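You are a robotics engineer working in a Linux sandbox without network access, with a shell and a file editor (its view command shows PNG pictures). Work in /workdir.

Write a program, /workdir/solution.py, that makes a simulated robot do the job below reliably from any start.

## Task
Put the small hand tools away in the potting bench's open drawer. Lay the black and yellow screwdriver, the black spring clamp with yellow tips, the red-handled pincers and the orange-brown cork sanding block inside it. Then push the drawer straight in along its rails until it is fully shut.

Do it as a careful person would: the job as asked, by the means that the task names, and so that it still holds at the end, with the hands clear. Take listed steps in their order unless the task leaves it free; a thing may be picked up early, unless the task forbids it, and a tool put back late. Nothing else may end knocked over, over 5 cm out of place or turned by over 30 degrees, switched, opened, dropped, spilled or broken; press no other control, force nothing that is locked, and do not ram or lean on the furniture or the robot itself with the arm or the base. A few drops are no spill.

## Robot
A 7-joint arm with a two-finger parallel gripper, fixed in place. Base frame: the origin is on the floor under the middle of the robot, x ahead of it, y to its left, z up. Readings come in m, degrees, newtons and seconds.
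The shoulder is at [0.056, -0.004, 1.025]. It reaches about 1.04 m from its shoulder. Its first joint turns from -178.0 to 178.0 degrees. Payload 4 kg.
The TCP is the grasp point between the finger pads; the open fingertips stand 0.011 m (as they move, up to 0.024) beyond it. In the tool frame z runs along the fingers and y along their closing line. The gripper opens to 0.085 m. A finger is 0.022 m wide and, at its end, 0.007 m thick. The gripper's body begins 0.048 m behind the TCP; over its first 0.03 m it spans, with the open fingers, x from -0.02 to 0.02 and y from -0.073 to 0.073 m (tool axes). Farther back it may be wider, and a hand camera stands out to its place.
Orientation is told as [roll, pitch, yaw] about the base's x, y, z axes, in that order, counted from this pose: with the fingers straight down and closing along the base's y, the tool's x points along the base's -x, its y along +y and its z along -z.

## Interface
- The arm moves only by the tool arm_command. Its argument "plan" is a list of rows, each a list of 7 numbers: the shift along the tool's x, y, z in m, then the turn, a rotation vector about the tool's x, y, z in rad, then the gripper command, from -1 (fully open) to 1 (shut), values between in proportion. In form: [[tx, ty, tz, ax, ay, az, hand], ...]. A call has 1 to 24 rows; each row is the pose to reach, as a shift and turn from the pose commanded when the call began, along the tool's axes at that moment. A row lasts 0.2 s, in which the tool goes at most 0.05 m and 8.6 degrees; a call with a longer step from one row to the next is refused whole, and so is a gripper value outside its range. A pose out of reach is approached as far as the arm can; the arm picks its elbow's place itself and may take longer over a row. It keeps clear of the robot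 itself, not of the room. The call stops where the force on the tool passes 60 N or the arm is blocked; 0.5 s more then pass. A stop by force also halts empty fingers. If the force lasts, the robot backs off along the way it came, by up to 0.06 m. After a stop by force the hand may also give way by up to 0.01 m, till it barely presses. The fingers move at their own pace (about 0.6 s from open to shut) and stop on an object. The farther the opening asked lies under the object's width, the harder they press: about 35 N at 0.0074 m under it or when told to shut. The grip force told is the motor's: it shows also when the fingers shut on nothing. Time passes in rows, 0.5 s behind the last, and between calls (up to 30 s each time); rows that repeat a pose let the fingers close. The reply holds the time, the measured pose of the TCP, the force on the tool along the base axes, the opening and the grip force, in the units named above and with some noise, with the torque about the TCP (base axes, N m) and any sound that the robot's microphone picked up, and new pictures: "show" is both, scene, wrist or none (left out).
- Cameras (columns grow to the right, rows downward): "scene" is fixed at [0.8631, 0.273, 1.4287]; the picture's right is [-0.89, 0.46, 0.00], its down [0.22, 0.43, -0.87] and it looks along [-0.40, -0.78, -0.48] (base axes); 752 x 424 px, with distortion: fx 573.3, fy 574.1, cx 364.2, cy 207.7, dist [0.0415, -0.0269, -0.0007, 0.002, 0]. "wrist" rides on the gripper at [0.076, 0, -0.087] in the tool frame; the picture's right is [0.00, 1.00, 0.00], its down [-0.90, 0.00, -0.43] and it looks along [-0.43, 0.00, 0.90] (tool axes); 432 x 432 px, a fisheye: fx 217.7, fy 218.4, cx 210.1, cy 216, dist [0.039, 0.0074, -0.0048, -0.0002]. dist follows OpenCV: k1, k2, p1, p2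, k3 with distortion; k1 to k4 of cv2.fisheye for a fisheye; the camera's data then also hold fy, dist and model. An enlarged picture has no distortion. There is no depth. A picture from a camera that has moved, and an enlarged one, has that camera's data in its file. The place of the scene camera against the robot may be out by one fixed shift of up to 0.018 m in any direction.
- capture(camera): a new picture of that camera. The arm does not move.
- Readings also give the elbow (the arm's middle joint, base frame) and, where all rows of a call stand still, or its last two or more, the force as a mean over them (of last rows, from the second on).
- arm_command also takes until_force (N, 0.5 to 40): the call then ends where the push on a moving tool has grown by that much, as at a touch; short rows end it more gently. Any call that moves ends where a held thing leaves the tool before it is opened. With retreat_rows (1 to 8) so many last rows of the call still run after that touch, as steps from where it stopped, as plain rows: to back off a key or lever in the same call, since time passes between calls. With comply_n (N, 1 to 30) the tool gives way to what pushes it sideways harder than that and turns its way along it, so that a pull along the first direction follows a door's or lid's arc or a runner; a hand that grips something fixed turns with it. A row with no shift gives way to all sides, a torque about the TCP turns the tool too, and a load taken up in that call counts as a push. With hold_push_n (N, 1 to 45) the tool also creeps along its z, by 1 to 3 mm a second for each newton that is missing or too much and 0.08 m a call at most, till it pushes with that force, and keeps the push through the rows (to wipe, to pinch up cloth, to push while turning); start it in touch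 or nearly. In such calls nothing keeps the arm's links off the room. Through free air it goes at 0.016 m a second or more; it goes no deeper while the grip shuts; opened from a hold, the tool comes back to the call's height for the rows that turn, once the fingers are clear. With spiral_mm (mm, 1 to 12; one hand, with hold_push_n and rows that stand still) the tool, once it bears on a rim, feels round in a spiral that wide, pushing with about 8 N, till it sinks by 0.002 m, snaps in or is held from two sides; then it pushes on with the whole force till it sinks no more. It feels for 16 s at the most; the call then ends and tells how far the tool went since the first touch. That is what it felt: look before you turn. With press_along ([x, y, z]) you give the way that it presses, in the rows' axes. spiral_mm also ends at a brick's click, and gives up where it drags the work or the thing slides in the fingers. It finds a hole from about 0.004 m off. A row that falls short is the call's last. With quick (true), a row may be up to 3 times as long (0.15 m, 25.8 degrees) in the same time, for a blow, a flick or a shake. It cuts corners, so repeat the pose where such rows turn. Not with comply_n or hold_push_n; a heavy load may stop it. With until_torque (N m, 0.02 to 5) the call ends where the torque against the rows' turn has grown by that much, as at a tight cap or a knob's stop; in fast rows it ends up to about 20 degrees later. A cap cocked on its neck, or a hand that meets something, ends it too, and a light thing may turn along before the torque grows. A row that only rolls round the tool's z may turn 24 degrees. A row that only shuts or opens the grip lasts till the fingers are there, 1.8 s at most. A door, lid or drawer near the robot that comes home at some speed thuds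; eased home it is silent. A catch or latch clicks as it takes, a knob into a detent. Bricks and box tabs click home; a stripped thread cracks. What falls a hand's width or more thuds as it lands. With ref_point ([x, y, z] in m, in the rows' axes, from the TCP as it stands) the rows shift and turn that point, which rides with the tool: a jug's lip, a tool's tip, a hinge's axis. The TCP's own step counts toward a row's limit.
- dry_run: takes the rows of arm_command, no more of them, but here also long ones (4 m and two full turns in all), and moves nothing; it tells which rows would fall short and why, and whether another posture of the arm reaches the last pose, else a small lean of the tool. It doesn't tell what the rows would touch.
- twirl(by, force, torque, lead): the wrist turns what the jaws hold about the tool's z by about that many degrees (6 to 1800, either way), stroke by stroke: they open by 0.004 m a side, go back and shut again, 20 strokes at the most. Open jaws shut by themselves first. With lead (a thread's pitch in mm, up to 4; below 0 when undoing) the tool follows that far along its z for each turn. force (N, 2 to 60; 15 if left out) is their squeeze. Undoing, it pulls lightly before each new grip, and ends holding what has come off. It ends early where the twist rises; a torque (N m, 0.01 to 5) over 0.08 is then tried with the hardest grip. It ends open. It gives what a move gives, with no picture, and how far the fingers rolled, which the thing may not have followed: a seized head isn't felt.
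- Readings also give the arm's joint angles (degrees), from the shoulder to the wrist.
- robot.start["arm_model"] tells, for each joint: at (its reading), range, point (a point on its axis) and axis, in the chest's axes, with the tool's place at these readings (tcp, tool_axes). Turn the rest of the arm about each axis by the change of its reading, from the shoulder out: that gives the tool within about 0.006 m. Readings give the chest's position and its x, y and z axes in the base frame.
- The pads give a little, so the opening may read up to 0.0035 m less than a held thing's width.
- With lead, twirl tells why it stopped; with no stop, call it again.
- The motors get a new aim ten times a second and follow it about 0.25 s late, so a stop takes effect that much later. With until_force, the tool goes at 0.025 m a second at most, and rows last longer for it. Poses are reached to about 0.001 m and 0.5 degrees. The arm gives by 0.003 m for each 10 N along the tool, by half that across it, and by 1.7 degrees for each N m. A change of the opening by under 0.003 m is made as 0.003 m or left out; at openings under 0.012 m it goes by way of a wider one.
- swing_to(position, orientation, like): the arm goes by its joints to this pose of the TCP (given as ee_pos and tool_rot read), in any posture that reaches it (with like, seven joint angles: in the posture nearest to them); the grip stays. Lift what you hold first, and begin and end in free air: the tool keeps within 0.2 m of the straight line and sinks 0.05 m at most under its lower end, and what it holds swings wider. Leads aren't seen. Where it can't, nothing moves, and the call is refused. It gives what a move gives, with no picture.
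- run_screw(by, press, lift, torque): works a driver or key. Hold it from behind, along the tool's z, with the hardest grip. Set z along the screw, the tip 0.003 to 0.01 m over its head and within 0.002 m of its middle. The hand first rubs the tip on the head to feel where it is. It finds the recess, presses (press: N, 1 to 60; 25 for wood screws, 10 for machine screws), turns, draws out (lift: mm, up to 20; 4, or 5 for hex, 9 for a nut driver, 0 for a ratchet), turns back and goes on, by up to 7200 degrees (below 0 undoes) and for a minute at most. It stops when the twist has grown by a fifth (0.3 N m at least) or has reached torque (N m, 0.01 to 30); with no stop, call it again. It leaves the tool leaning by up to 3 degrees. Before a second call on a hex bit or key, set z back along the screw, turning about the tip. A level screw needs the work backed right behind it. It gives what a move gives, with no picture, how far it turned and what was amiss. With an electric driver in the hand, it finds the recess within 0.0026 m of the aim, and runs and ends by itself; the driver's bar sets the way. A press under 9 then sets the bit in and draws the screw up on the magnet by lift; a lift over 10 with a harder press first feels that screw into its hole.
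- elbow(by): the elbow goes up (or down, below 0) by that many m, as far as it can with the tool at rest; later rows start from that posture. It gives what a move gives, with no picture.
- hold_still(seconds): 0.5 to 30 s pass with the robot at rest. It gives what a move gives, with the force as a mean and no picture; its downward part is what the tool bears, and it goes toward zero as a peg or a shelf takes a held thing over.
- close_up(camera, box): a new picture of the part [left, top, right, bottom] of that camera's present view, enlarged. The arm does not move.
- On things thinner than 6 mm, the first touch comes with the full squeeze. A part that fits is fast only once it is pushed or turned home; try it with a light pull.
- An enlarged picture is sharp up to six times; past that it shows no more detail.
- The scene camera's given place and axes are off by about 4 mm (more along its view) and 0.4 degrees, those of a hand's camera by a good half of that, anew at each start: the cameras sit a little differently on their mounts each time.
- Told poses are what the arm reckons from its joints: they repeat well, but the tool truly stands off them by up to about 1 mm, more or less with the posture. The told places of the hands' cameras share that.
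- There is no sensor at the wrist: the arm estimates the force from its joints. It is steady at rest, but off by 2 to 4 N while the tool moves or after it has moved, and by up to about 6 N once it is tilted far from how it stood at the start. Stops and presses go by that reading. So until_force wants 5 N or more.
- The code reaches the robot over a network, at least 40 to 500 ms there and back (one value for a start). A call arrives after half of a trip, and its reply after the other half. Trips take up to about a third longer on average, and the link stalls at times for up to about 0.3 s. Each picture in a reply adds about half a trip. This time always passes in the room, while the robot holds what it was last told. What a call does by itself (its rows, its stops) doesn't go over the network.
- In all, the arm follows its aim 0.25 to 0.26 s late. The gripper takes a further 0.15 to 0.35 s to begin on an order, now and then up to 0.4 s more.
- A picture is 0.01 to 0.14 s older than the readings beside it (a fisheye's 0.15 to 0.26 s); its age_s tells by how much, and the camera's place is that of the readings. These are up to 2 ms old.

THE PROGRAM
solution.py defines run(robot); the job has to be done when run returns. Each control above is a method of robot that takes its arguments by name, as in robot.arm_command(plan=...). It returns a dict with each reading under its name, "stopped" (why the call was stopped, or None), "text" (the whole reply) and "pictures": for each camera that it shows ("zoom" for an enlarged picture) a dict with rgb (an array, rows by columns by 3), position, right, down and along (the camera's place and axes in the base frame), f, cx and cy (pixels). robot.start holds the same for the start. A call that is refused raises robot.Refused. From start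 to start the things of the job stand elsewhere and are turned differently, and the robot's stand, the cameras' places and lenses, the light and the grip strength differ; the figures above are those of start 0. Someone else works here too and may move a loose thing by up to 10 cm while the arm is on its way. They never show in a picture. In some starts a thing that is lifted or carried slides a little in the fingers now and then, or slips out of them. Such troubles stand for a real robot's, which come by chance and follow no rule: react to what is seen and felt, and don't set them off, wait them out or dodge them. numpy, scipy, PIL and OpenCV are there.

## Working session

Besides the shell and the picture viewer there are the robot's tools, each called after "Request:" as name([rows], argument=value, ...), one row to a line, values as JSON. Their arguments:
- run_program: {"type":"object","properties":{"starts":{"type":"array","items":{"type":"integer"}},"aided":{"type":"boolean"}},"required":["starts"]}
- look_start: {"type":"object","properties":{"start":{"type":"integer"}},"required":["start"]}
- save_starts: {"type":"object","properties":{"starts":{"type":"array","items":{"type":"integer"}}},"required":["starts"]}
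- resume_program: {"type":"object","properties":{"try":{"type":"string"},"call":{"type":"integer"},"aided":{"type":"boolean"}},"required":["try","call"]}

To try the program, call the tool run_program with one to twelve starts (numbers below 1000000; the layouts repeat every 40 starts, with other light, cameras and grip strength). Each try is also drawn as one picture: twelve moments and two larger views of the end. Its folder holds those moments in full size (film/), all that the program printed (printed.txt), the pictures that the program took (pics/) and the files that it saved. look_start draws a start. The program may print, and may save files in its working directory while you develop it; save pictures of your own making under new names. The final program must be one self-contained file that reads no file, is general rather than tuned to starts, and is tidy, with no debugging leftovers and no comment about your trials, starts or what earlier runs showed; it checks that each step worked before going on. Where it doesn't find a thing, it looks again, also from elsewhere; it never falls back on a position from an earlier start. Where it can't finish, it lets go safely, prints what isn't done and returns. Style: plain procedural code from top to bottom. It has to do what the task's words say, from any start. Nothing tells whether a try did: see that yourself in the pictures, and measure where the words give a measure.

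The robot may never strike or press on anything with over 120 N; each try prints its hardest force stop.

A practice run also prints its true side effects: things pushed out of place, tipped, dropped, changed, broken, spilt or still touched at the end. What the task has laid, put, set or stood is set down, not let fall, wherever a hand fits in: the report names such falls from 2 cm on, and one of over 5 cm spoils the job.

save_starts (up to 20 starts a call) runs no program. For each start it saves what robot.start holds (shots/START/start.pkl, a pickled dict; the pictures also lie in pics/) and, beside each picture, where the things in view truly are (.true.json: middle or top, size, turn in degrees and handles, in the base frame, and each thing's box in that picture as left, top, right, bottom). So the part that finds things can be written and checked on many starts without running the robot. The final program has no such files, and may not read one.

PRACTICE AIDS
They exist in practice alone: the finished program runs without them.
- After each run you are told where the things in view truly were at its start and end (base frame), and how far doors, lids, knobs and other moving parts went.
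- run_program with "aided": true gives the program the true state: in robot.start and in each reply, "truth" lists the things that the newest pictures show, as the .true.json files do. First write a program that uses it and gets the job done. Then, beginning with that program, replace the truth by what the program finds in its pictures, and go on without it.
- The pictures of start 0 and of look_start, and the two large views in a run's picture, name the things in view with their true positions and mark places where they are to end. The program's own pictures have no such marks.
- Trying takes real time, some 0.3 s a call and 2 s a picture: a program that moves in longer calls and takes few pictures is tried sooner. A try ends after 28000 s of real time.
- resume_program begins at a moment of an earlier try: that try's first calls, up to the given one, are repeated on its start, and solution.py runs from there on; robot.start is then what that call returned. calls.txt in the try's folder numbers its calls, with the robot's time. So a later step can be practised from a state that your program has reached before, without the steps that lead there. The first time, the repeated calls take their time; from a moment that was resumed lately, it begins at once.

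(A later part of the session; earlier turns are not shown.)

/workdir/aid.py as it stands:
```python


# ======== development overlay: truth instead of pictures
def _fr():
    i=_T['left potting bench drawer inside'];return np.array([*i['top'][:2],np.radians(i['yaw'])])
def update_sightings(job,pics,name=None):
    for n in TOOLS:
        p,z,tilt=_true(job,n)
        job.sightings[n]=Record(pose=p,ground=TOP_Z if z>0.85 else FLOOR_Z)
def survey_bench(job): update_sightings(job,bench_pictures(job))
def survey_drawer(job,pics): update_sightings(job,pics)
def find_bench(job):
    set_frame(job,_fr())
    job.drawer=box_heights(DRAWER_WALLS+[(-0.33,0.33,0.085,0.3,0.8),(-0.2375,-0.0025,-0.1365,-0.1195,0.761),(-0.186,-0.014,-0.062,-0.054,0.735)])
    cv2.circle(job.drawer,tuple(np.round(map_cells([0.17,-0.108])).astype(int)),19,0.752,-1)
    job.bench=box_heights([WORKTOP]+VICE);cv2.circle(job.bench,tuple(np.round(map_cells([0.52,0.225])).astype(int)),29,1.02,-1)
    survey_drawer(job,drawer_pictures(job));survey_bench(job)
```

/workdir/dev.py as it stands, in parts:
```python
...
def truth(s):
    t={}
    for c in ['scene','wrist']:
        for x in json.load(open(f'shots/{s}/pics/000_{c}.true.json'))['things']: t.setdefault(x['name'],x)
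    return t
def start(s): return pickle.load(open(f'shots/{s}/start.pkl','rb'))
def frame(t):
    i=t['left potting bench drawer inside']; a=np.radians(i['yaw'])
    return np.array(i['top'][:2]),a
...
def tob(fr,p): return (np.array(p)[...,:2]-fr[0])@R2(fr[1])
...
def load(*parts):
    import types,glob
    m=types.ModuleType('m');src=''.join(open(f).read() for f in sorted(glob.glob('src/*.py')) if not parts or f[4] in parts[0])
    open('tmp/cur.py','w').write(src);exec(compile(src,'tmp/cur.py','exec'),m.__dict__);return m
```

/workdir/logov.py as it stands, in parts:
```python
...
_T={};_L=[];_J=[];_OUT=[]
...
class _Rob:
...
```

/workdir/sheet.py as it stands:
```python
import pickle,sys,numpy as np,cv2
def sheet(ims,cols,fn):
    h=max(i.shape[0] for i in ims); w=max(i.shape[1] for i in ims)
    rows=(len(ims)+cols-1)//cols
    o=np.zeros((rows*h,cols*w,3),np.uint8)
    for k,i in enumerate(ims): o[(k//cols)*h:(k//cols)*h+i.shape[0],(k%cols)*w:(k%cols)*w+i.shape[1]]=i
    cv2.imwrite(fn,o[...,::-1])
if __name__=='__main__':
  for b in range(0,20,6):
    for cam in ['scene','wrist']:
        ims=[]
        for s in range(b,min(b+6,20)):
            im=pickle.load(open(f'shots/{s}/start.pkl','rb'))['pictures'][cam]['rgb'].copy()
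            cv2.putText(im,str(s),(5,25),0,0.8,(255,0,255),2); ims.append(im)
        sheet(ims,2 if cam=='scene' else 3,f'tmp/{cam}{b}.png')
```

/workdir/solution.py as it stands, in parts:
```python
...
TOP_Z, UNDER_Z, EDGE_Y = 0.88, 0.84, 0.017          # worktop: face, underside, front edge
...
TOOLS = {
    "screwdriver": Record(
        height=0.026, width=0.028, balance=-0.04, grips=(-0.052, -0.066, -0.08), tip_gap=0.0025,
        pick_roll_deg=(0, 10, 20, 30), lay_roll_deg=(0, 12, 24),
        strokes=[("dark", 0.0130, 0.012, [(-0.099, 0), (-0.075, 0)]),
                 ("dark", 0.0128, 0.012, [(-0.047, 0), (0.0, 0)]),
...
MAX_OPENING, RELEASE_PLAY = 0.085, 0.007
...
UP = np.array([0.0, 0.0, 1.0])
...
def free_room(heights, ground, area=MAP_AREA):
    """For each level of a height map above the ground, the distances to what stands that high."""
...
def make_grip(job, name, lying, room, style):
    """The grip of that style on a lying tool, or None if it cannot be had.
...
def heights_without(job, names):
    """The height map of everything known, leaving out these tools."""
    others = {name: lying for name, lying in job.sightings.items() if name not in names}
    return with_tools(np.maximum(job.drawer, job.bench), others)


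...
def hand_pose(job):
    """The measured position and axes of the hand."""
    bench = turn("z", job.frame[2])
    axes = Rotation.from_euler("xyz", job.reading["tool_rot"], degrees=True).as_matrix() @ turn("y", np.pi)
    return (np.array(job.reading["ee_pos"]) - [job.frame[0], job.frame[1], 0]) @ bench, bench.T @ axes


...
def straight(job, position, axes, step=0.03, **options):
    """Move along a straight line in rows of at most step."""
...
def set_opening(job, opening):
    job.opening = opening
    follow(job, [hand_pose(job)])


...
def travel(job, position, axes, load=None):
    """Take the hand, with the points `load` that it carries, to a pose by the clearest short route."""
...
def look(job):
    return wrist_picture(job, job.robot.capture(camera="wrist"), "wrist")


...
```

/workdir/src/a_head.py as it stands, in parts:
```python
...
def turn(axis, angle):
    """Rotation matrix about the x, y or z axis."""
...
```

Request:
run_program(starts=[0,1,2,5,6,7,8,9], aided=true)

```text
start 0: the program ran to its end; ended at 211 s after 103 calls; force stops 0; side effects: none; picture: runs/008_start0/film.png
truly, at the start (base frame, m): cross-head screwdriver middle [0.768, -0.478, 0.893], turned 50.0 degrees; left potting bench drawer inside top [0.524, -0.412, 0.727], turned -135.0 degrees; spring clamp middle [0.571, -0.511, 0.892], turned -36.0 degrees; pincers middle [0.489, -0.642, 0.887], turned 158.0 degrees; sanding block middle [0.662, -0.396, 0.895], turned -105.0 degrees; left potting bench drawer middle [0.456, -0.343, 0.759], slid to 0.3 (shut 0.0, open 0.385)
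truly, at the end (base frame, m): left potting bench drawer middle [0.668, -0.556, 0.759], slid to -0.0 (shut 0.0, open 0.385); vice screw bar middle [0.692, -0.168, 0.926], turned to 0.0 degrees (shut 0.0, open 200.0); vice jaw middle [0.744, -0.221, 0.95], slid to 0.0 (shut 0.0, open 0.08)
truly, parts that move: left potting bench drawer slides from 0 (shut) to 385 (open) mm: 300 at the start, -0 to 300 on the way, -0 at the end; pincers handle turns from 0 (shut) to 35 (open) degrees: 0 at the start, 0 to 0 on the way, 0 at the end; vice screw bar turns from 0 (shut) to 200 (open) degrees: 0 at the start, 0 to 0 on the way, 0 at the end; vice jaw slides from 0 (shut) to 80 (open) mm: 0 at the start, 0 to 0 on the way, 0 at the end

start 1: the program ran to its end; ended at 192 s after 102 calls; force stops 0; side effects: none; picture: runs/008_start1/film.png
truly, at the start (base frame, m): cross-head screwdriver middle [0.832, 0.064, 0.893], turned 177.0 degrees; left potting bench drawer inside top [0.712, 0.079, 0.727], turned -90.0 degrees; spring clamp middle [0.867, -0.046, 0.892], turned 148.0 degrees; pincers middle [0.798, -0.215, 0.887], turned 16.0 degrees; sanding block middle [0.83, 0.192, 0.895], turned 34.0 degrees; left potting bench drawer middle [0.615, 0.079, 0.759], slid to 0.3 (shut 0.0, open 0.385)
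truly, at the end (base frame, m): left potting bench drawer middle [0.915, 0.079, 0.759], slid to -0.0 (shut 0.0, open 0.385); vice screw bar middle [0.658, 0.37, 0.926], turned to 0.0 degrees (shut 0.0, open 200.0); vice jaw middle [0.733, 0.37, 0.95], slid to 0.0 (shut 0.0, open 0.08)
truly, parts that move: left potting bench drawer slides from 0 (shut) to 385 (open) mm: 300 at the start, -0 to 300 on the way, -0 at the end; pincers handle turns from 0 (shut) to 35 (open) degrees: 0 at the start, 0 to 0 on the way, 0 at the end; vice screw bar turns from 0 (shut) to 200 (open) degrees: 0 at the start, 0 to 0 on the way, 0 at the end; vice jaw slides from 0 (shut) to 80 (open) mm: 0 at the start, 0 to 0 on the way, 0 at the end; right potting bench drawer slides from 0 (shut) to 385 (open) mm: 0 at the start, 0 to 0 on the way, 0 at the end

start 2: the program ran to its end; ended at 334 s after 185 calls; force stops 0; side effects: none; picture: runs/008_start2/film.png
truly, at the start (base frame, m): cross-head screwdriver middle [0.593, 0.552, 0.893], turned 4.0 degrees; left potting bench drawer inside top [0.412, 0.453, 0.727], turned -45.0 degrees; spring clamp middle [0.628, 0.418, 0.892], turned 51.0 degrees; pincers middle [0.692, 0.284, 0.887], turned -146.0 degrees; sanding block middle [0.489, 0.786, 0.895], turned -146.0 degrees; left potting bench drawer middle [0.344, 0.385, 0.759], slid to 0.3 (shut 0.0, open 0.385); vice screw bar middle [0.168, 0.621, 0.926], turned to 0.0 degrees (shut 0.0, open 200.0); vice jaw middle [0.221, 0.674, 0.95], slid to 0.0 (shut 0.0, open 0.08); folding rule middle [0.237, 0.448, 0.744], turned -45.0 degrees
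truly, at the end (base frame, m): pincers middle [0.699, 0.314, 0.887], turned -145.0 degrees; sanding block middle [0.489, 0.786, 0.895], turned -146.0 degrees; left potting bench drawer middle [0.556, 0.597, 0.759], slid to 0.0 (shut 0.0, open 0.385); vice screw bar middle [0.168, 0.621, 0.926], turned to 0.0 degrees (shut 0.0, open 200.0); vice jaw middle [0.221, 0.674, 0.95], slid to 0.0 (shut 0.0, open 0.08); pincers handle middle [0.695, 0.33, 0.887], turned to -0.0 degrees (shut 0.0, open 35.0)
truly, parts that move: left potting bench drawer slides from 0 (shut) to 385 (open) mm: 300 at the start, -0 to 300 on the way, 0 at the end; vice screw bar turns from 0 (shut) to 200 (open) degrees: 0 at the start, 0 to 0 on the way, 0 at the end; vice jaw slides from 0 (shut) to 80 (open) mm: 0 at the start, 0 to 0 on the way, 0 at the end; pincers handle turns from 0 (shut) to 35 (open) degrees: 0 at the start, 0 to 0.3 on the way, -0 at the end; right potting bench drawer slides from 0 (shut) to 385 (open) mm: 0 at the start, 0 to 0 on the way, 0 at the end

start 5: the program ran to its end; ended at 194 s after 101 calls; force stops 0; side effects: none; picture: runs/008_start5/film.png
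truly, at the start (base frame, m): cross-head screwdriver middle [0.672, -0.459, 0.893], turned -45.0 degrees; left potting bench drawer inside top [0.559, -0.377, 0.727], turned -135.0 degrees; spring clamp middle [0.643, -0.586, 0.892], turned -94.0 degrees; pincers middle [0.429, -0.596, 0.887], turned -107.0 degrees; sanding block middle [0.718, -0.398, 0.895], turned 133.0 degrees; left potting bench drawer middle [0.491, -0.308, 0.759], slid to 0.3 (shut 0.0, open 0.385); vice screw bar middle [0.727, -0.133, 0.926], turned to 0.0 degrees (shut 0.0, open 200.0); folding rule middle [0.554, -0.201, 0.744], turned -135.0 degrees; vice jaw middle [0.78, -0.185, 0.95], slid to 0.0 (shut 0.0, open 0.08); pincers handle middle [0.417, -0.586, 0.887], turned to 0.0 degrees (shut 0.0, open 35.0); masking tape middle [0.363, -0.421, 0.739], turned -135.0 degrees; pencil middle [0.589, -0.265, 0.731], turned -135.0 degrees
truly, at the end (base frame, m): left potting bench drawer middle [0.703, -0.52, 0.759], slid to 0.0 (shut 0.0, open 0.385); vice screw bar middle [0.727, -0.133, 0.926], turned to 0.0 degrees (shut 0.0, open 200.0); vice jaw middle [0.78, -0.185, 0.95], slid to 0.0 (shut 0.0, open 0.08)
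truly, parts that move: left potting bench drawer slides from 0 (shut) to 385 (open) mm: 300 at the start, -0 to 300 on the way, 0 at the end; vice screw bar turns from 0 (shut) to 200 (open) degrees: 0 at the start, 0 to 0 on the way, 0 at the end; vice jaw slides from 0 (shut) to 80 (open) mm: 0 at the start, 0 to 0 on the way, 0 at the end; pincers handle turns from 0 (shut) to 35 (open) degrees: 0 at the start, 0 to 0 on the way, 0 at the end

start 6: the program ran to its end; ended at 235 s after 104 calls; force stops 0; side effects: none; picture: runs/008_start6/film.png
truly, at the start (base frame, m): cross-head screwdriver middle [0.574, 0.645, 0.893], turned -50.0 degrees; left potting bench drawer inside top [0.483, 0.382, 0.727], turned -45.0 degrees; spring clamp middle [0.591, 0.357, 0.892], turned -58.0 degrees; pincers middle [0.88, 0.076, 0.887], turned 140.0 degrees; sanding block middle [0.488, 0.583, 0.895], turned -158.0 degrees; left potting bench drawer middle [0.414, 0.314, 0.759], slid to 0.3 (shut 0.0, open 0.385); vice screw bar middle [0.239, 0.55, 0.926], turned to 0.0 degrees (shut 0.0, open 200.0); vice jaw middle [0.292, 0.603, 0.95], slid to 0.0 (shut 0.0, open 0.08); folding rule middle [0.308, 0.377, 0.744], turned -45.0 degrees; pencil middle [0.371, 0.412, 0.731], turned -45.0 degrees
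truly, at the end (base frame, m): left potting bench drawer middle [0.627, 0.526, 0.759], slid to 0.0 (shut 0.0, open 0.385); vice screw bar middle [0.239, 0.55, 0.926], turned to 0.0 degrees (shut 0.0, open 200.0); vice jaw middle [0.292, 0.603, 0.95], slid to 0.0 (shut 0.0, open 0.08)
truly, parts that move: left potting bench drawer slides from 0 (shut) to 385 (open) mm: 300 at the start, -0 to 300 on the way, 0 at the end; vice screw bar turns from 0 (shut) to 200 (open) degrees: 0 at the start, 0 to 0 on the way, 0 at the end; vice jaw slides from 0 (shut) to 80 (open) mm: 0 at the start, 0 to 0 on the way, 0 at the end; pincers handle turns from 0 (shut) to 35 (open) degrees: 0 at the start, 0 to 0 on the way, 0 at the end; right potting bench drawer slides from 0 (shut) to 385 (open) mm: 0 at the start, 0 to 0 on the way, 0 at the end

start 7: the program ran to its end; ended at 252 s after 110 calls; force stops 0; side effects: none; picture: runs/008_start7/film.png
truly, at the start (base frame, m): cross-head screwdriver middle [0.654, -0.422, 0.893], turned 131.0 degrees; left potting bench drawer inside top [0.559, -0.377, 0.727], turned -135.0 degrees; spring clamp middle [0.603, -0.609, 0.892], turned 147.0 degrees; pincers middle [0.263, -0.759, 0.887], turned 55.0 degrees; sanding block middle [0.794, -0.391, 0.895], turned -108.0 degrees; left potting bench drawer middle [0.491, -0.308, 0.759], slid to 0.3 (shut 0.0, open 0.385)
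truly, at the end (base frame, m): left potting bench drawer middle [0.703, -0.52, 0.759], slid to 0.0 (shut 0.0, open 0.385); vice screw bar middle [0.727, -0.133, 0.926], turned to 0.0 degrees (shut 0.0, open 200.0); vice jaw middle [0.78, -0.185, 0.95], slid to 0.0 (shut 0.0, open 0.08)
truly, parts that move: left potting bench drawer slides from 0 (shut) to 385 (open) mm: 300 at the start, -0 to 300 on the way, 0 at the end; pincers handle turns from 0 (shut) to 35 (open) degrees: 0 at the start, 0 to 0 on the way, -0 at the end; vice screw bar turns from 0 (shut) to 200 (open) degrees: 0 at the start, 0 to 0 on the way, 0 at the end; vice jaw slides from 0 (shut) to 80 (open) mm: 0 at the start, 0 to 0 on the way, 0 at the end; right potting bench drawer slides from 0 (shut) to 385 (open) mm: 0 at the start, 0 to 0 on the way, 0 at the end

start 8: the program ran to its end; ended at 192 s after 101 calls; force stops 0; side effects: none; picture: runs/008_start8/film.png
truly, at the start (base frame, m): cross-head screwdriver middle [0.592, -0.452, 0.893], turned -52.0 degrees; left potting bench drawer inside top [0.453, -0.412, 0.727], turned -135.0 degrees; spring clamp middle [0.533, -0.589, 0.892], turned 141.0 degrees; pincers middle [0.301, -0.637, 0.887], turned 39.0 degrees; sanding block middle [0.629, -0.389, 0.895], turned -45.0 degrees; left potting bench drawer middle [0.385, -0.343, 0.759], slid to 0.3 (shut 0.0, open 0.385); masking tape middle [0.257, -0.456, 0.739], turned -135.0 degrees; pincers handle middle [0.306, -0.653, 0.887], turned to 0.0 degrees (shut 0.0, open 35.0)
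truly, at the end (base frame, m): left potting bench drawer middle [0.597, -0.556, 0.759], slid to -0.0 (shut 0.0, open 0.385); vice screw bar middle [0.621, -0.168, 0.926], turned to 0.0 degrees (shut 0.0, open 200.0); vice jaw middle [0.674, -0.221, 0.95], slid to 0.0 (shut 0.0, open 0.08)
truly, parts that move: left potting bench drawer slides from 0 (shut) to 385 (open) mm: 300 at the start, -0 to 300 on the way, -0 at the end; pincers handle turns from 0 (shut) to 35 (open) degrees: 0 at the start, 0 to 0 on the way, 0 at the end; vice screw bar turns from 0 (shut) to 200 (open) degrees: 0 at the start, 0 to 0 on the way, 0 at the end; vice jaw slides from 0 (shut) to 80 (open) mm: 0 at the start, 0 to 0 on the way, 0 at the end

start 9: the program ran to its end; ended at 253 s after 30 calls; force stops 0; side effects: none; picture: runs/008_start9/film.png
truly, at the start (base frame, m): cross-head screwdriver middle [0.593, 0.473, 0.893], turned 48.0 degrees; left potting bench drawer inside top [0.412, 0.524, 0.727], turned -45.0 degrees; spring clamp middle [0.438, 0.636, 0.892], turned -26.0 degrees; pincers middle [0.565, 0.562, 0.887], turned -131.0 degrees; sanding block middle [0.501, 0.739, 0.895], turned -84.0 degrees; left potting bench drawer middle [0.344, 0.455, 0.759], slid to 0.3 (shut 0.0, open 0.385)
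truly, at the end (base frame, m): cross-head screwdriver middle [0.593, 0.473, 0.893], turned 48.0 degrees; left potting bench drawer inside top [0.412, 0.524, 0.727], turned -45.0 degrees; spring clamp middle [0.438, 0.636, 0.892], turned -26.0 degrees; pincers middle [0.565, 0.562, 0.887], turned -131.0 degrees; sanding block middle [0.501, 0.739, 0.895], turned -84.0 degrees; left potting bench drawer middle [0.344, 0.455, 0.759], slid to 0.3 (shut 0.0, open 0.385); folding rule middle [0.237, 0.518, 0.744], turned -45.0 degrees; masking tape middle [0.456, 0.327, 0.739], turned -45.0 degrees; pencil middle [0.301, 0.554, 0.731], turned -45.0 degrees; vice screw bar middle [0.168, 0.691, 0.926], turned to 0.0 degrees (shut 0.0, open 200.0); pincers handle middle [0.558, 0.577, 0.887], turned to 0.0 degrees (shut 0.0, open 35.0); vice jaw middle [0.221, 0.744, 0.95], slid to 0.0 (shut 0.0, open 0.08)
truly, parts that move: left potting bench drawer slides from 0 (shut) to 385 (open) mm: 300 at the start, 300 to 300 on the way, 300 at the end; pincers handle turns from 0 (shut) to 35 (open) degrees: 0 at the start, 0 to 0 on the way, 0 at the end; vice screw bar turns from 0 (shut) to 200 (open) degrees: 0 at the start, 0 to 0 on the way, 0 at the end; vice jaw slides from 0 (shut) to 80 (open) mm: 0 at the start, 0 to 0 on the way, 0 at the end
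```

```bash
cd /workdir; grep -v "update_sightings\|look_from" runs/008_start2/log.txt | cut -c1-200 | grep -A28 -m1 "choose_berth pincers"; echo; grep -v "update_sightings\|look_from" runs/008_start9/log.txt | cut -c1-420 | head -12; grep -h "!!" runs/008_start[015678]/log.txt | grep -v "mean force" | cut -c1-260 | sed 's/the force on the tool changed by as much as was asked.*/FORCE/' | head -50
```

```text
   # choose_berth pincers (array([246., -42., -70.]), 'g0.727 slide 0.054 cost 14.1 grip 1.1', array([180.013,  20.001,  -8.   ,   0.   ,  22.   ]), array([ 1., 22.]))
51 106.8 travel<pick_up:pincers [ 307.9   69.2 1012.7] F [-0.5, 2.1, -1.7] w 0.0848 [25 39  5 59 -8 62 15]
53 108.3 straight<pick_up:pincers [313.2  81.5 934.1] F [-1.2, 2.7, -2.2] w 0.068 [ 26  44   7  65 -11  52  17]
55 111.1 straight<pick_up:pincers [314.7  82.7 907.3] F [-1.0, 2.4, -1.8] w 0.068 [ 26  46   6  67 -11  48  18]
56 113.2 set_opening<pick_up:pincers [314.7  81.6 906.4] F [-0.7, 2.4, -1.8] w 0.0451 [ 26  46   6  67 -11  48  18] !! mean force: [-0.68, 2.27, -1.58]
57 114.3 straight<pick_up:pincers [313.5  82.6 940.9] F [0.3, 1.1, -1.6] w 0.0 [ 26  44   6  64 -11  53  17] !! stopped in row 3: the held thing left the tool; the commanded pose is now the measured o
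   # pick_up pincers False
58 115.1 straight<rise_clear [313.4  82.3 970.2] F [-0.1, 1.3, 0.6] w 0.0 [ 26  43   6  61 -10  57  16]
   # choose_berth pincers (array([246., -42., -70.]), 'g0.727 slide 0.054 cost 14.1 grip 1.1', array([180.013,  20.001,  -8.   ,   0.   ,  22.   ]), array([ 1., 22.]))
59 119.4 travel<pick_up:pincers [ 310.7   69.  1013.9] F [-0.7, 1.0, -1.2] w 0.0851 [ 26  39   6  60 -10  62  16]
61 121.0 straight<pick_up:pincers [313.   82.6 933.6] F [-0.5, 0.4, -0.1] w 0.068 [ 26  44   6  65 -10  52  17]
63 123.0 straight<pick_up:pincers [312.9  83.9 906. ] F [-0.9, 1.6, 0.3] w 0.068 [ 25  46   5  67 -10  48  17]
64 124.9 set_opening<pick_up:pincers [313.2  83.6 906.7] F [-1.0, 0.4, 2.0] w 0.0451 [ 26  46   5  67 -10  48  17] !! mean force: [-0.96, 0.6, 0.96]
65 126.2 straight<pick_up:pincers [313.4  82.7 942.8] F [-1.4, 0.6, -0.7] w 0.0 [ 25  44   5  64 -10  53  16] !! stopped in row 3: the held thing left the tool; the commanded pose is now the measured 
   # pick_up pincers False
66 127.0 straight<rise_clear [312.8  82.7 969.4] F [-0.5, 1.5, -1.2] w 0.0 [25 43  6 61 -9 57 16]
   # choose_berth pincers (array([246., -42., -70.]), 'g0.727 slide 0.054 cost 14.1 grip 1.1', array([180.013,  20.001,  -8.   ,   0.   ,  22.   ]), array([ 1., 22.]))
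67 131.7 travel<pick_up:pincers [ 311.1   69.8 1014.1] F [-0.5, 0.9, -0.5] w 0.0851 [25 40  6 59 -9 63 15]
69 133.1 straight<pick_up:pincers [315.7  85.6 935. ] F [-1.3, 2.6, -0.8] w 0.0685 [28 44  8 64 -8 52  9]
71 135.1 straight<pick_up:pincers [315.4  83.4 905. ] F [-1.4, 2.8, 0.4] w 0.0685 [27 46  7 67 -9 47 10]
72 137.1 set_opening<pick_up:pincers [315.6  83.5 905.4] F [-1.4, 2.5, 0.4] w 0.0451 [27 46  7 67 -9 48 10] !! mean force: [-1.36, 2.44, 0.51]
73 138.2 straight<pick_up:pincers [315.5  84.3 943. ] F [-0.3, 2.1, 0.2] w 0.0312 [27 44  7 64 -8 52  9] !! stopped in row 3: the held thing left the tool; the commanded pose is now the measured one
   # pick_up pincers True
75 143.6 travel<lay_down:pincers [242.  -94.9 954.1] F [-0.9, 2.6, -2.2] w 0.0 [ 14  20  -8 106  -9  35  52]
   # lay_down pincers False
76 144.6 straight<rise_clear [242.2 -94.8 969.4] F [-0.3, 1.5, -1.8] w 0.0 [ 14  18  -8 104  -8  38  51]
   # survey_drawer sand [-181.   289.9 -101. ] T 0.00 scre [   9.2 -160.5 -180. ] D 0.00 spri [ 56.9 -56.6  90. ] D 0.00 pinc [ 312.7   85.5 -106. ] T 0.00
   # choose_berth pincers (array([246., -42., -70.]), 'g0.727 slide 0.054 cost 14.1 grip 1.1', array([180.013,  20.001,  -8.   ,   0.   ,  22.   ]), array([ 1., 22.]))
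81 154.8 travel<pick_up:pincers [ 310.1   75.2 1011.6] F [-0.8, 1.6, -0.5] w 0.0851 [21 41 -7 57  3 63  3]

   # set_frame [412. 524. -45.]
   # survey_drawer scre [164.   91.9  93. ] T 0.00 spri [-53.8  77.3  19. ] T 0.00 pinc [ 76.3 134.7 -86. ] T 0.00 sand [-89.1 215.  -39. ] T 0.00
   # survey_bench scre [164.   91.9  93. ] T 0.00 spri [-53.8  77.3  19. ] T 0.00 pinc [ 76.3 134.7 -86. ] T 0.00 sand [-89.1 215.  -39. ] T 0.00
   # choose_berth screwdriver (array([ 78., -93.,  50.]), 'g0.727 slide 0.000 cost 0.4 grip 0.0', array([  0.,   0., -52.,   0.,  22.]), array([ 0., -0.]))
9 27.8 travel<pick_up:screwdriver [ 279.4   11.  1078.4] F [0.3, -0.3, 0.1] w 0.0852 [175 -53  90  66  67  83 -25] !! out of reach, approached as far as the arm can: row 2 (row 2: joint 1 at its end (1 is at the shoulder); short by 0.023 m and 4.0 degrees)
   # pick_up screwdriver False
   # choose_berth screwdriver (array([ 78., -93.,  50.]), 'g0.727 slide 0.000 cost 0.4 grip 0.0', array([  0.,   0., -52.,   0.,  22.]), array([ 0., -0.]))
10 44.4 travel<pick_up:screwdriver [ 279.5   11.  1078.7] F [0.2, -0.4, 0.1] w 0.0852 [175 -53  90  66  67  83 -25] !! out of reach, approached as far as the arm can: row 1 (row 1: joint 1 at its end (1 is at the shoulder); short by 0.035 m and 7.0 degrees)
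   # pick_up screwdriver False
   # choose_berth screwdriver (array([ 78., -93.,  50.]), 'g0.727 slide 0.000 cost 0.4 grip 0.0', array([  0.,   0., -52.,   0.,  22.]), array([ 0., -0.]))
11 62.5 travel<pick_up:screwdriver [ 279.5   11.  1078.7] F [0.3, -0.5, 0.0] w 0.0852 [175 -53  90  66  67  83 -25] !! out of reach, approached as far as the arm can: row 1 (row 1: joint 1 at its end (1 is at the shoulder); short by 0.035 m and 7.0 degrees)
   # pick_up screwdriver False
66 137.9 straight<lay_down:pincers [ 77.4 -29.2 755.4] F [-0.5, 0.3, 0.6] w 0.0448 [-27  50  21 107  -7  -2 -43] !! stopped in row 16: FORCE
99 205.9 straight<shut_drawer [  0.1  12.7 776.6] F [-2.3, 2.3, 1.3] w 0.0196 [-27  49  20 109  30 -18 -42] !! heard: click stopped in row 18: FORCE
98 186.9 straight<shut_drawer [  0.2  14.4 774.6] F [-1.2, 1.4, 0.0] w 0.0195 [ 16  51  10 100   3  -9 -15] !! heard: click stopped in row 19: FORCE
97 188.8 straight<shut_drawer [ -0.1  11.4 779.3] F [-1.9, 1.6, -1.7] w 0.0205 [ -8  55  40 108  50 -24 -77] !! heard: click stopped in row 17: FORCE
100 229.4 straight<shut_drawer [ -0.5  13.2 776.1] F [-2.9, -2.4, -3.4] w 0.02 [   9   59  -49  117  133   38 -108] !! heard: click stopped in row 19: FORCE
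94 213.7 straight<lay_down:sanding block [-112.3  -57.4  761.3] F [-0.8, -0.2, 1.4] w 0.0637 [ -28   55  -15   78   31   48 -116] !! stopped in row 21: FORCE
106 246.2 straight<shut_drawer [ -1.7  14.7 773.9] F [-1.3, -1.0, -1.5] w 0.0203 [ -47   51  -20  106  130   24 -130] !! heard: click stopped in row 19: FORCE
64 124.3 straight<lay_down:pincers [ 87.9 -46.2 753.9] F [-0.9, -1.5, 0.3] w 0.0424 [-65  48 -24 106  73  30 -99] !! stopped in row 16: FORCE
97 187.6 straight<shut_drawer [ -1.6  14.2 774.8] F [2.2, -1.4, -0.5] w 0.0203 [ -79   59  -48  117  133   40 -110] !! heard: click stopped in row 19: FORCE
```

```bash
cd /workdir && grep -v "update_sightings" runs/008_start9/log.txt | cut -c1-160 | head -8; cat > tmp/a.py <<'E'
from dev import *
import glob
np.set_printoptions(precision=3,suppress=True,linewidth=200)
for s in range(28):
    st=start(s);fr=frame(truth(s))
    print(s,np.round(st['joint angles']).astype(int),st['ee_pos'],np.round(st['tool_rot']),'inbench',tob(fr,st['ee_pos']),'bearing %.0f'%np.degrees(np.arctan2(fr[0][1],fr[0][0]-0.058)))
m=load('ab')
from scipy.spatial.transform import Rotation
for f in sorted(glob.glob('runs/00[78]*/log.pkl')):
    for e in pickle.load(open(f,'rb')):
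        w=[x for x in e['who'] if 'lay_down' in x]
        if w and 'pinc' in w[0]:
            t=e['truth']['pincers'];r=e['reading'];A=Rotation.from_euler("xyz", r["tool_rot"], degrees=True).as_matrix() @ m.turn("y", np.pi)
            print(f,e['n'],'pincers' in e['fresh'],t['tilt'],(np.array(t['centre'])-r['ee_pos'])@A,r['gripper_width'])
E
python3 - < tmp/a.py; grep -h "choose_berth pincers" runs/008_start[015678]/log.txt
```

```text
   # set_frame [412. 524. -45.]
1 4.9 travel<look_from<drawer_pictures [ 200.2 -129.9 1060.1] F [-1.3, -0.9, 0.7] w 0.0852 [166 -19 118  95  21  56 -12]
3 7.2 travel<look_from<drawer_pictures [   6.4 -180.9 1061. ] F [0.8, -0.6, 1.1] w 0.0852 [175 -22  94 102  35  61 -39] !! out of reach, approached as far as th
   # survey_drawer scre [164.   91.9  93. ] T 0.00 spri [-53.8  77.3  19. ] T 0.00 pinc [ 76.3 134.7 -86. ] T 0.00 sand [-89.1 215.  -39. ] T 0.00
5 8.2 travel<look_from<bench_pictures [   6.  -179.  1060.8] F [-0.9, -0.2, 0.2] w 0.0852 [176 -22  94 102  35  61 -39] !! out of reach, approached as far as th
7 11.1 travel<look_from<bench_pictures [ 319.3    1.2 1099.9] F [-0.2, -0.8, -0.3] w 0.0852 [166 -41 106  74  49  62 -20]
   # survey_bench scre [164.   91.9  93. ] T 0.00 spri [-53.8  77.3  19. ] T 0.00 pinc [ 76.3 134.7 -86. ] T 0.00 sand [-89.1 215.  -39. ] T 0.00
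   # choose_berth screwdriver (array([ 78., -93.,  50.]), 'g0.727 slide 0.000 cost 0.4 grip 0.0', array([  0.,   0., -52.,   0.,  22.]), array([ 0., -0.]))
0 [ -44    5   29   75   -3  100 -107] [0.185, -0.3277, 1.1881] [0. 0. 0.] inbench [ 0.18  -0.299] bearing -41
1 [ 51   3  -1  84   0  93 128] [0.2678, 0.2645, 1.1514] [0. 0. 0.] inbench [-0.186 -0.444] bearing 7
2 [90  8 -2 88  0 83 88] [0.0513, 0.3724, 1.0956] [0. 0. 0.] inbench [-0.198 -0.312] bearing 52
3 [ 49   3  -2  83   0  94 129] [0.272, 0.2606, 1.1577] [ 0. -0. -0.] inbench [ 0.137 -0.236] bearing 62
4 [ 76   6   0  86   0  88 104] [0.1458, 0.3465, 1.1244] [0. 0. 0.] inbench [-0.013 -0.264] bearing 62
5 [ -13   13   27   77   -6   91 -140] [0.4019, -0.2237, 1.1313] [-0. -0.  0.] inbench [ 0.003 -0.219] bearing -37
6 [ 54  10   0  82   0  88 126] [0.2875, 0.3143, 1.1192] [0. 0. 0.] inbench [-0.09  -0.186] bearing 42
7 [ -76    6    1   83    0   91 -103] [0.144, -0.3478, 1.1385] [0. 0. 0.] inbench [ 0.273 -0.314] bearing -37
8 [-83   7   0  84   0  89 -97] [0.1081, -0.3605, 1.1291] [0. 0. 0.] inbench [ 0.207 -0.28 ] bearing -46
9 [122 -25  73  90  24  97 132] [0.3646, 0.0953, 1.1399] [ 0. -0.  0.] inbench [ 0.27  -0.337] bearing 56
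10 [ 31  14  -7  67   2  99 143] [0.3918, 0.2409, 1.1744] [ 0. -0.  0.] inbench [ 0.035 -0.164] bearing 42
11 [   2   13   30   78   -6   91 -153] [0.4376, -0.1423, 1.13] [0. 0. 0.] inbench [ 0.04  -0.303] bearing 10
12 [-36  24 -70  77  23  94 149] [0.4555, 0.0612, 1.1243] [0. 0. 0.] inbench [ 0.018 -0.156] bearing 8
13 [ 56   4  -1  86   0  91 123] [0.2458, 0.2847, 1.1404] [0. 0. 0.] inbench [ 0.001 -0.237] bearing 52
14 [ -33   14   16   72   -4   95 -131] [0.3553, -0.2917, 1.1477] [0. 0. 0.] inbench [-0.015 -0.204] bearing -46
15 [82  7  0 82  0 91 98] [0.1108, 0.3592, 1.1389] [ 0.  0. -0.] inbench [-0.096 -0.28 ] bearing 57
16 [  10   13   33   83   -7   86 -157] [0.4476, -0.1052, 1.104] [-0.  0.  0.] inbench [ 0.184 -0.214] bearing 7
17 [ 81  13   1  78   0  89 100] [0.1272, 0.4029, 1.1211] [0. 0. 0.] inbench [-0.266 -0.238] bearing 42
18 [ -19   14   26   77   -6   91 -136] [0.3847, -0.2519, 1.1297] [0. 0. 0.] inbench [ 0.331 -0.277] bearing 7
19 [97 10 -4 84  1 87 79] [-0.0097, 0.3765, 1.1137] [0. 0. 0.] inbench [-0.231 -0.186] bearing 74
20 [ 27  14 -10  73   2  93 143] [0.3965, 0.2331, 1.1432] [0. 0. 0.] inbench [ 0.044 -0.166] bearing 42
21 [ 29  18 -11  76   3  87 140] [0.4117, 0.2623, 1.0985] [0. 0. 0.] inbench [ 0.034 -0.135] bearing 42
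22 [ 65   5  -1  85   0  90 114] [0.2013, 0.3179, 1.135] [-0. -0.  0.] inbench [-0.154 -0.245] bearing 42
23 [ 15   1 -12  89   0  90 153] [0.3465, 0.1472, 1.1365] [ 0. -0.  0.] inbench [ 0.07  -0.263] bearing 42
24 [ -13    1   10   80    0   99 -157] [0.3554, -0.1237, 1.1838] [-0.  0. -0.] inbench [-0.047 -0.257] bearing -17
25 [ -11    1    9   82    0   97 -160] [0.3605, -0.1073, 1.1757] [0. 0. 0.] inbench [ 0.136 -0.252] bearing 3
26 [ 30   2  -1  77   0 101 150] [0.3386, 0.1635, 1.194] [0. 0. 0.] inbench [-0.085 -0.323] bearing 7
27 [ -25    2   19   78   -1  100 -136] [0.3007, -0.2253, 1.1918] [ 0.  0. -0.] inbench [ 0.354 -0.361] bearing 12
runs/007_start3/log.pkl 68 True 9 [-0.009 -0.005  0.016] 0.0437
runs/007_start3/log.pkl 71 True 9 [-0.01  -0.006  0.016] 0.0437
runs/008_start0/log.pkl 62 True 9 [-0.008  0.003  0.016] 0.0448
runs/008_start0/log.pkl 65 True 9 [-0.009  0.003  0.017] 0.0448
runs/008_start1/log.pkl 61 True 0 [ 0.007 -0.003  0.02 ] 0.0467
runs/008_start1/log.pkl 64 True 0 [ 0.007 -0.003  0.021] 0.0467
runs/008_start5/log.pkl 60 True 9 [-0.01  -0.004  0.016] 0.0437
runs/008_start5/log.pkl 63 True 9 [-0.01  -0.004  0.016] 0.0437
runs/008_start6/log.pkl 63 True 9 [0.003 0.004 0.025] 0.0423
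runs/008_start6/log.pkl 66 True 9 [0.003 0.003 0.024] 0.0423
runs/008_start7/log.pkl 61 True 9 [0.004 0.003 0.023] 0.0427
runs/008_start7/log.pkl 64 True 9 [0.005 0.004 0.023] 0.0427
runs/008_start8/log.pkl 60 True 6 [0.007 0.003 0.023] 0.0424
runs/008_start8/log.pkl 63 True 7 [0.007 0.005 0.023] 0.0424
   # choose_berth pincers (array([  75.,  -27., -130.]), 'g0.727 slide 0.072 cost 9.7 grip 2.0', array([180.013,  30.002,  -8.   ,   0.   ,  22.   ]), array([13., 28.]))
   # choose_berth pincers (array([  75., -135.,  -30.]), 'g0.727 slide 0.000 cost 12.2 grip 1.3', array([ 0.   , 20.001, -8.   ,  0.   , 22.   ]), array([ 17., -10.]))
   # choose_berth pincers (array([237., -27., 110.]), 'g0.727 slide 0.063 cost 14.8 grip 1.6', array([ 0.   , 30.002,  8.   ,  0.   , 22.   ]), array([-3., 31.]))
   # choose_berth pincers (array([  96.,  -36., -160.]), 'g0.727 slide 0.027 cost 6.6 grip 3.2', array([180.013,  40.003,   8.   ,   0.   ,  22.   ]), array([35., 21.]))
   # choose_berth pincers (array([  12., -156.,   10.]), 'g0.727 slide 0.000 cost 19.3 grip 2.2', array([180.013,  30.002,   8.   ,   0.   ,  22.   ]), array([-28., -13.]))
   # choose_berth pincers (array([  96.,  -36., -130.]), 'g0.727 slide 0.063 cost 5.8 grip 0.7', array([180.013,  20.001,   8.   ,   0.   ,  22.   ]), array([13., 15.]))
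```

```bash
cd /workdir && cat > tmp/exp1.py <<'E'

def run(robot):
    robot=_Rob(robot)
    job = Record(robot=robot, reading=robot.start, opening=MAX_OPENING, sightings={})
    find_bench(job)
    name='pincers';tool=TOOLS[name]
    print(_T['pincers'],_T.get('pincers handle'))
    k=0
    for gap,flip,pitch,station in [(0.0015,180,20,-8),(0,180,20,-8),(-0.001,180,20,-8),(-0.001,180,40,-8),(-0.001,180,40,8),(-0.001,180,40,30),(-0.001,180,20,20),(-0.001,180,0,0),(-0.001,180,30,-30)]:
        tool.tip_gap=gap
        update_sightings(job,[look(job)])
        lying=job.sightings[name]
        g=make_grip(job,name,lying,free_room(heights_without(job,[name]),TOP_Z),(np.radians(flip),np.radians(pitch),station/1000,0,0.022))
        if not g: print('none');continue
        job.opening=g.opening
        travel(job,g.position+0.04*UP,g.axes)
        straight(job,g.position,g.axes,0.008)
        straight(job,g.position,g.axes,0.008)
        e=hand_pose(job)[0]-g.position
        set_opening(job,0)
        w0=job.reading['gripper_width'];F=job.reading['ft_force']
        straight(job,g.position+0.03*UP,g.axes,0.01)
        robot.hold_still(seconds=3)
        look(job);robot.capture(camera='scene')
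        print(gap,flip,pitch,station,'err',(e*1000).round(1),'F',F,'w',w0,robot.last['gripper_width'],robot.last['grasp_force'],'tilt',_T['pincers']['tilt'],'dz',[round(_T[n]['centre'][2]-TOP_Z-0.03,4) for n in ('pincers','pincers handle')],'M',robot.last['moment'])
        straight(job,g.position+0.001*UP,g.axes,0.01)
        set_opening(job,g.opening)
        straight(job,g.position+0.07*UP,g.axes)
E
cat src/*.py aid.py logov.py tmp/exp1.py > solution.py
```

```text
(no output)
```

Request:
run_program(starts=[2], aided=true)

```text
start 2: the program ran to its end; ended at 77 s after 61 calls; force stops 0; side effects: none; picture: runs/009_start2/film.png
truly, at the start (base frame, m): cross-head screwdriver middle [0.593, 0.552, 0.893], turned 4.0 degrees; left potting bench drawer inside top [0.412, 0.453, 0.727], turned -45.0 degrees; spring clamp middle [0.628, 0.418, 0.892], turned 51.0 degrees; pincers middle [0.692, 0.284, 0.887], turned -146.0 degrees; sanding block middle [0.489, 0.786, 0.895], turned -146.0 degrees; left potting bench drawer middle [0.344, 0.385, 0.759], slid to 0.3 (shut 0.0, open 0.385); vice screw bar middle [0.168, 0.621, 0.926], turned to 0.0 degrees (shut 0.0, open 200.0); vice jaw middle [0.221, 0.674, 0.95], slid to 0.0 (shut 0.0, open 0.08); folding rule middle [0.237, 0.448, 0.744], turned -45.0 degrees
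truly, at the end (base frame, m): cross-head screwdriver middle [0.593, 0.552, 0.893], turned 4.0 degrees; left potting bench drawer inside top [0.412, 0.453, 0.727], turned -45.0 degrees; spring clamp middle [0.628, 0.418, 0.892], turned 51.0 degrees; pincers middle [0.68, 0.309, 0.887], turned -146.0 degrees; sanding block middle [0.489, 0.786, 0.895], turned -146.0 degrees; left potting bench drawer middle [0.344, 0.385, 0.759], slid to 0.3 (shut 0.0, open 0.385); pincers handle middle [0.675, 0.326, 0.887], turned to 1.5 degrees (shut 0.0, open 35.0); plant label middle [0.827, 0.375, 0.881], turned 45.0 degrees; clay plant pot middle [0.932, 0.239, 0.95], turned 45.0 degrees; masking tape middle [0.456, 0.257, 0.739], turned -45.0 degrees; pot of basil middle [0.932, 0.55, 1.005], turned 45.0 degrees; soil scoop middle [1.052, 0.119, 0.901], turned 45.0 degrees; plant saucer middle [1.088, 0.394, 0.894], turned 45.0 degrees; right potting bench drawer middle [1.021, 0.131, 0.759], slid to 0.0 (shut 0.0, open 0.385)
truly, parts that move: left potting bench drawer slides from 0 (shut) to 385 (open) mm: 300 at the start, 300 to 300 on the way, 300 at the end; vice screw bar turns from 0 (shut) to 200 (open) degrees: 0 at the start, 0 to 0 on the way, 0 at the end; vice jaw slides from 0 (shut) to 80 (open) mm: 0 at the start, 0 to 0 on the way, 0 at the end; pincers handle turns from 0 (shut) to 35 (open) degrees: 0 at the start, 0 to 35 on the way, 1.5 at the end; right potting bench drawer slides from 0 (shut) to 385 (open) mm: 0 at the start, 0 to 0 on the way, 0 at the end
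{'name': 'pincers', 'centre': [0.692, 0.284, 0.887], 'size': [0.214, 0.045, 0.015], 'yaw': -146.0, 'tilt': 0, 'foot_top_z': [0.879, 0.895]} {'name': 'pincers handle', 'centre': [0.688, 0.3, 0.887], 'handles': [[0.727, 0.334, 0.887]], 'moves': 'turns', 'axis': [0.0, 0.0, 1.0], 'pivot': [0.629, 0.246, 0.887], 'now': 0.0, 'shut_open': [0.0, 35.0]}
0.0015 180 20 -8 err [ 0.5 -0.3 -0.4] F [-0.8, 0.2, 0.7] w 0.0451 0.0 17.0 tilt 0 dz [-0.023, -0.023] M [-0.2, 0.25, 0.05]
0 180 20 -8 err [0.2 0.3 0.6] F [-0.1, 0.4, 1.3] w 0.0141 0.0141 21.8 tilt 0 dz [0.002, 0.001] M [-0.3, -0.09, -0.29]
-0.001 180 20 -8 err [0.8 0.3 0. ] F [-0.7, 0.7, 6.3] w 0.0141 0.0141 21.3 tilt 0 dz [-0.002, -0.002] M [-0.55, 0.03, -0.18]
none
none
none
none
-0.001 180 0 0 err [ 0.2  0.1 -3.3] F [-0.1, -1.4, 13.0] w 0.0333 0.0 17.7 tilt 0 dz [-0.023, -0.023] M [-0.36, -0.16, -0.09]
none
```

```bash
cd /workdir && cat sheet.py; cat > tmp/a.py <<'E'
from dev import *
L=pickle.load(open('runs/009_start2/log.pkl','rb'))
ims=[]
for e in L:
    if 'wrist' in e['pictures'] and e['n']>8:
        im=e['pictures']['wrist']['rgb'].copy();h=e['truth']['pincers handle']
        cv2.putText(im,f"{e['n']} {h['now']} w{e['reading']['gripper_width']}",(5,20),0,0.6,(0,0,255),2);ims.append(im[:,40:392])
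print(len(ims));sheet(ims[:10],5,'tmp/s.png')
E
python3 - < tmp/a.py; cut -c1-200 runs/009_start2/log.txt | sed -n 10,36p
```

```text
import pickle,sys,numpy as np,cv2
def sheet(ims,cols,fn):
    h=max(i.shape[0] for i in ims); w=max(i.shape[1] for i in ims)
    rows=(len(ims)+cols-1)//cols
    o=np.zeros((rows*h,cols*w,3),np.uint8)
    for k,i in enumerate(ims): o[(k//cols)*h:(k//cols)*h+i.shape[0],(k%cols)*w:(k%cols)*w+i.shape[1]]=i
    cv2.imwrite(fn,o[...,::-1])
if __name__=='__main__':
  for b in range(0,20,6):
    for cam in ['scene','wrist']:
        ims=[]
        for s in range(b,min(b+6,20)):
            im=pickle.load(open(f'shots/{s}/start.pkl','rb'))['pictures'][cam]['rgb'].copy()
            cv2.putText(im,str(s),(5,25),0,0.8,(255,0,255),2); ims.append(im)
        sheet(ims,2 if cam=='scene' else 3,f'tmp/{cam}{b}.png')Traceback (most recent call last):
  File "<stdin>", line 2, in <module>
FileNotFoundError: [Errno 2] No such file or directory: 'runs/009_start2/log.pkl'
cut: runs/009_start2/log.txt: No such file or directory
```

View /workdir/tmp/s.png

```text
The path /workdir/tmp/s.png does not exist. Please provide a valid path.
```

```bash
cd /workdir && ls runs/009_start2/pics | grep png | tr '\n' ' '; cat > tmp/a.py <<'E'
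from dev import *
import glob
ims=[]
for f in sorted(glob.glob('runs/009_start2/pics/*wrist.png'))[5:]:
    im=cv2.imread(f)[...,::-1].copy();cv2.putText(im,f[-13:-10],(45,20),0,0.6,(0,0,255),2);ims.append(im[:,40:392])
print(len(ims));sheet(ims[:8],4,'tmp/s.png')
E
python3 - < tmp/a.py
```

```text
000_scene.png 000_wrist.png 002_wrist.png 005_wrist.png 007_wrist.png 010_wrist.png 011_wrist.png 019_wrist.png 020_scene.png 024_wrist.png 033_wrist.png 034_scene.png 038_wrist.png 047_wrist.png 048_scene.png 052_wrist.png 053_wrist.png 054_wrist.png 056_wrist.png 057_wrist.png 066_wrist.png 067_scene.png 071_wrist.png 13
```

View /workdir/tmp/s.png

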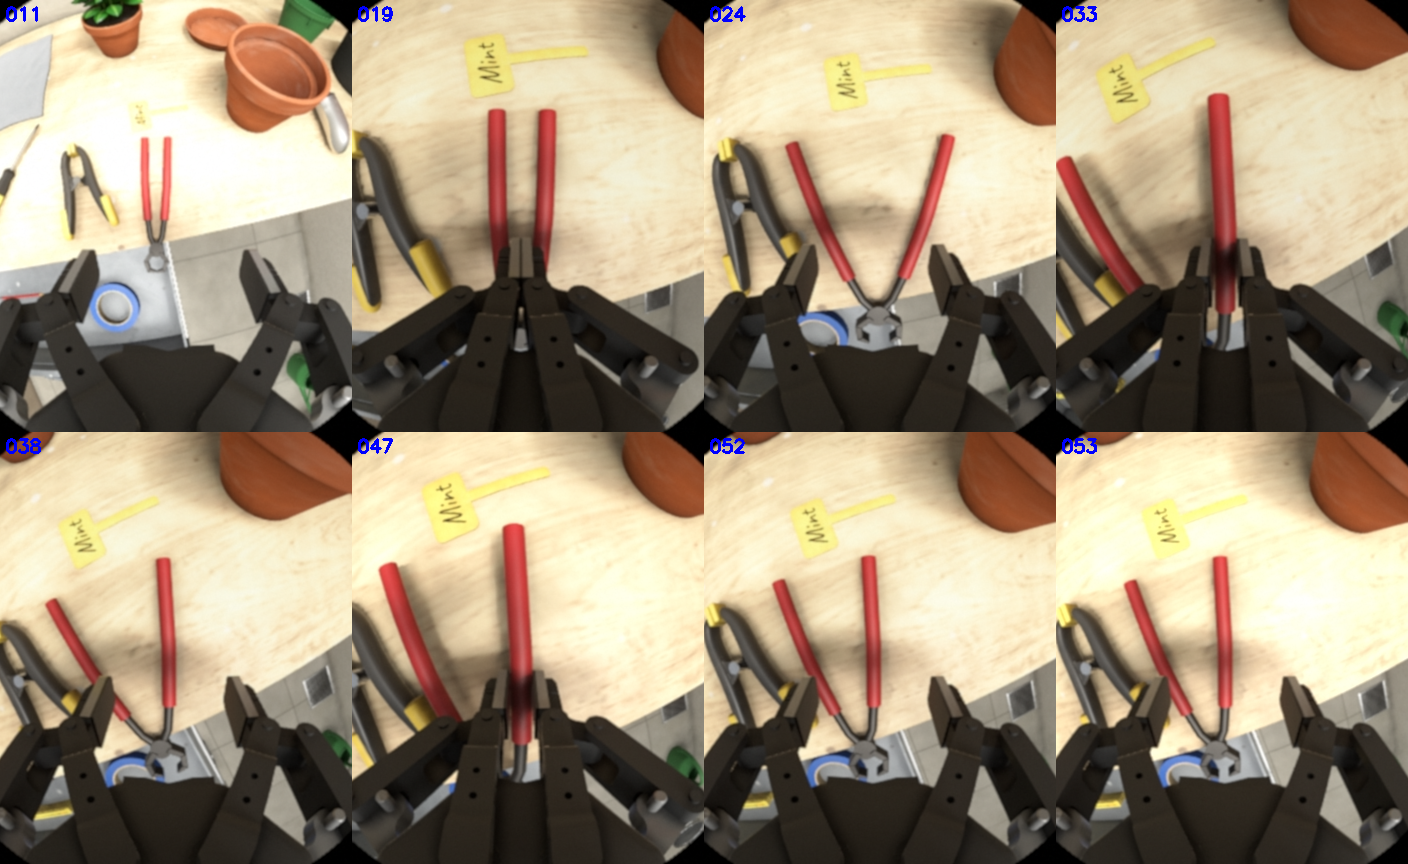

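```bash
cd /workdir && python3 - <<'E'
s=open('tmp/exp1.py').read()
s=s.replace("        straight(job,g.position+0.001*UP,g.axes,0.01)\n","        if robot.last['gripper_width']>0.02: straight(job,g.position+0.001*UP,g.axes,0.01)\n")
s=s.replace("[(0.0015,180,20,-8),(0,180,20,-8),(-0.001,180,20,-8),(-0.001,180,40,-8),(-0.001,180,40,8),(-0.001,180,40,30),(-0.001,180,20,20),(-0.001,180,0,0),(-0.001,180,30,-30)]","[(0,180,20,-8),(-0.001,180,20,-8),(0,180,20,8),(0,180,20,20),(0,180,0,0),(0,180,0,12),(0,180,40,-8),(0,180,40,8),(0,180,40,20),(0,180,30,-30),(0,180,30,35),(0,180,30,70),(0,0,-20,8),(0,0,0,8)]")
open('tmp/exp1.py','w').write(s)
E
cat src/*.py aid.py logov.py tmp/exp1.py > solution.py
```

```text
(no output)
```

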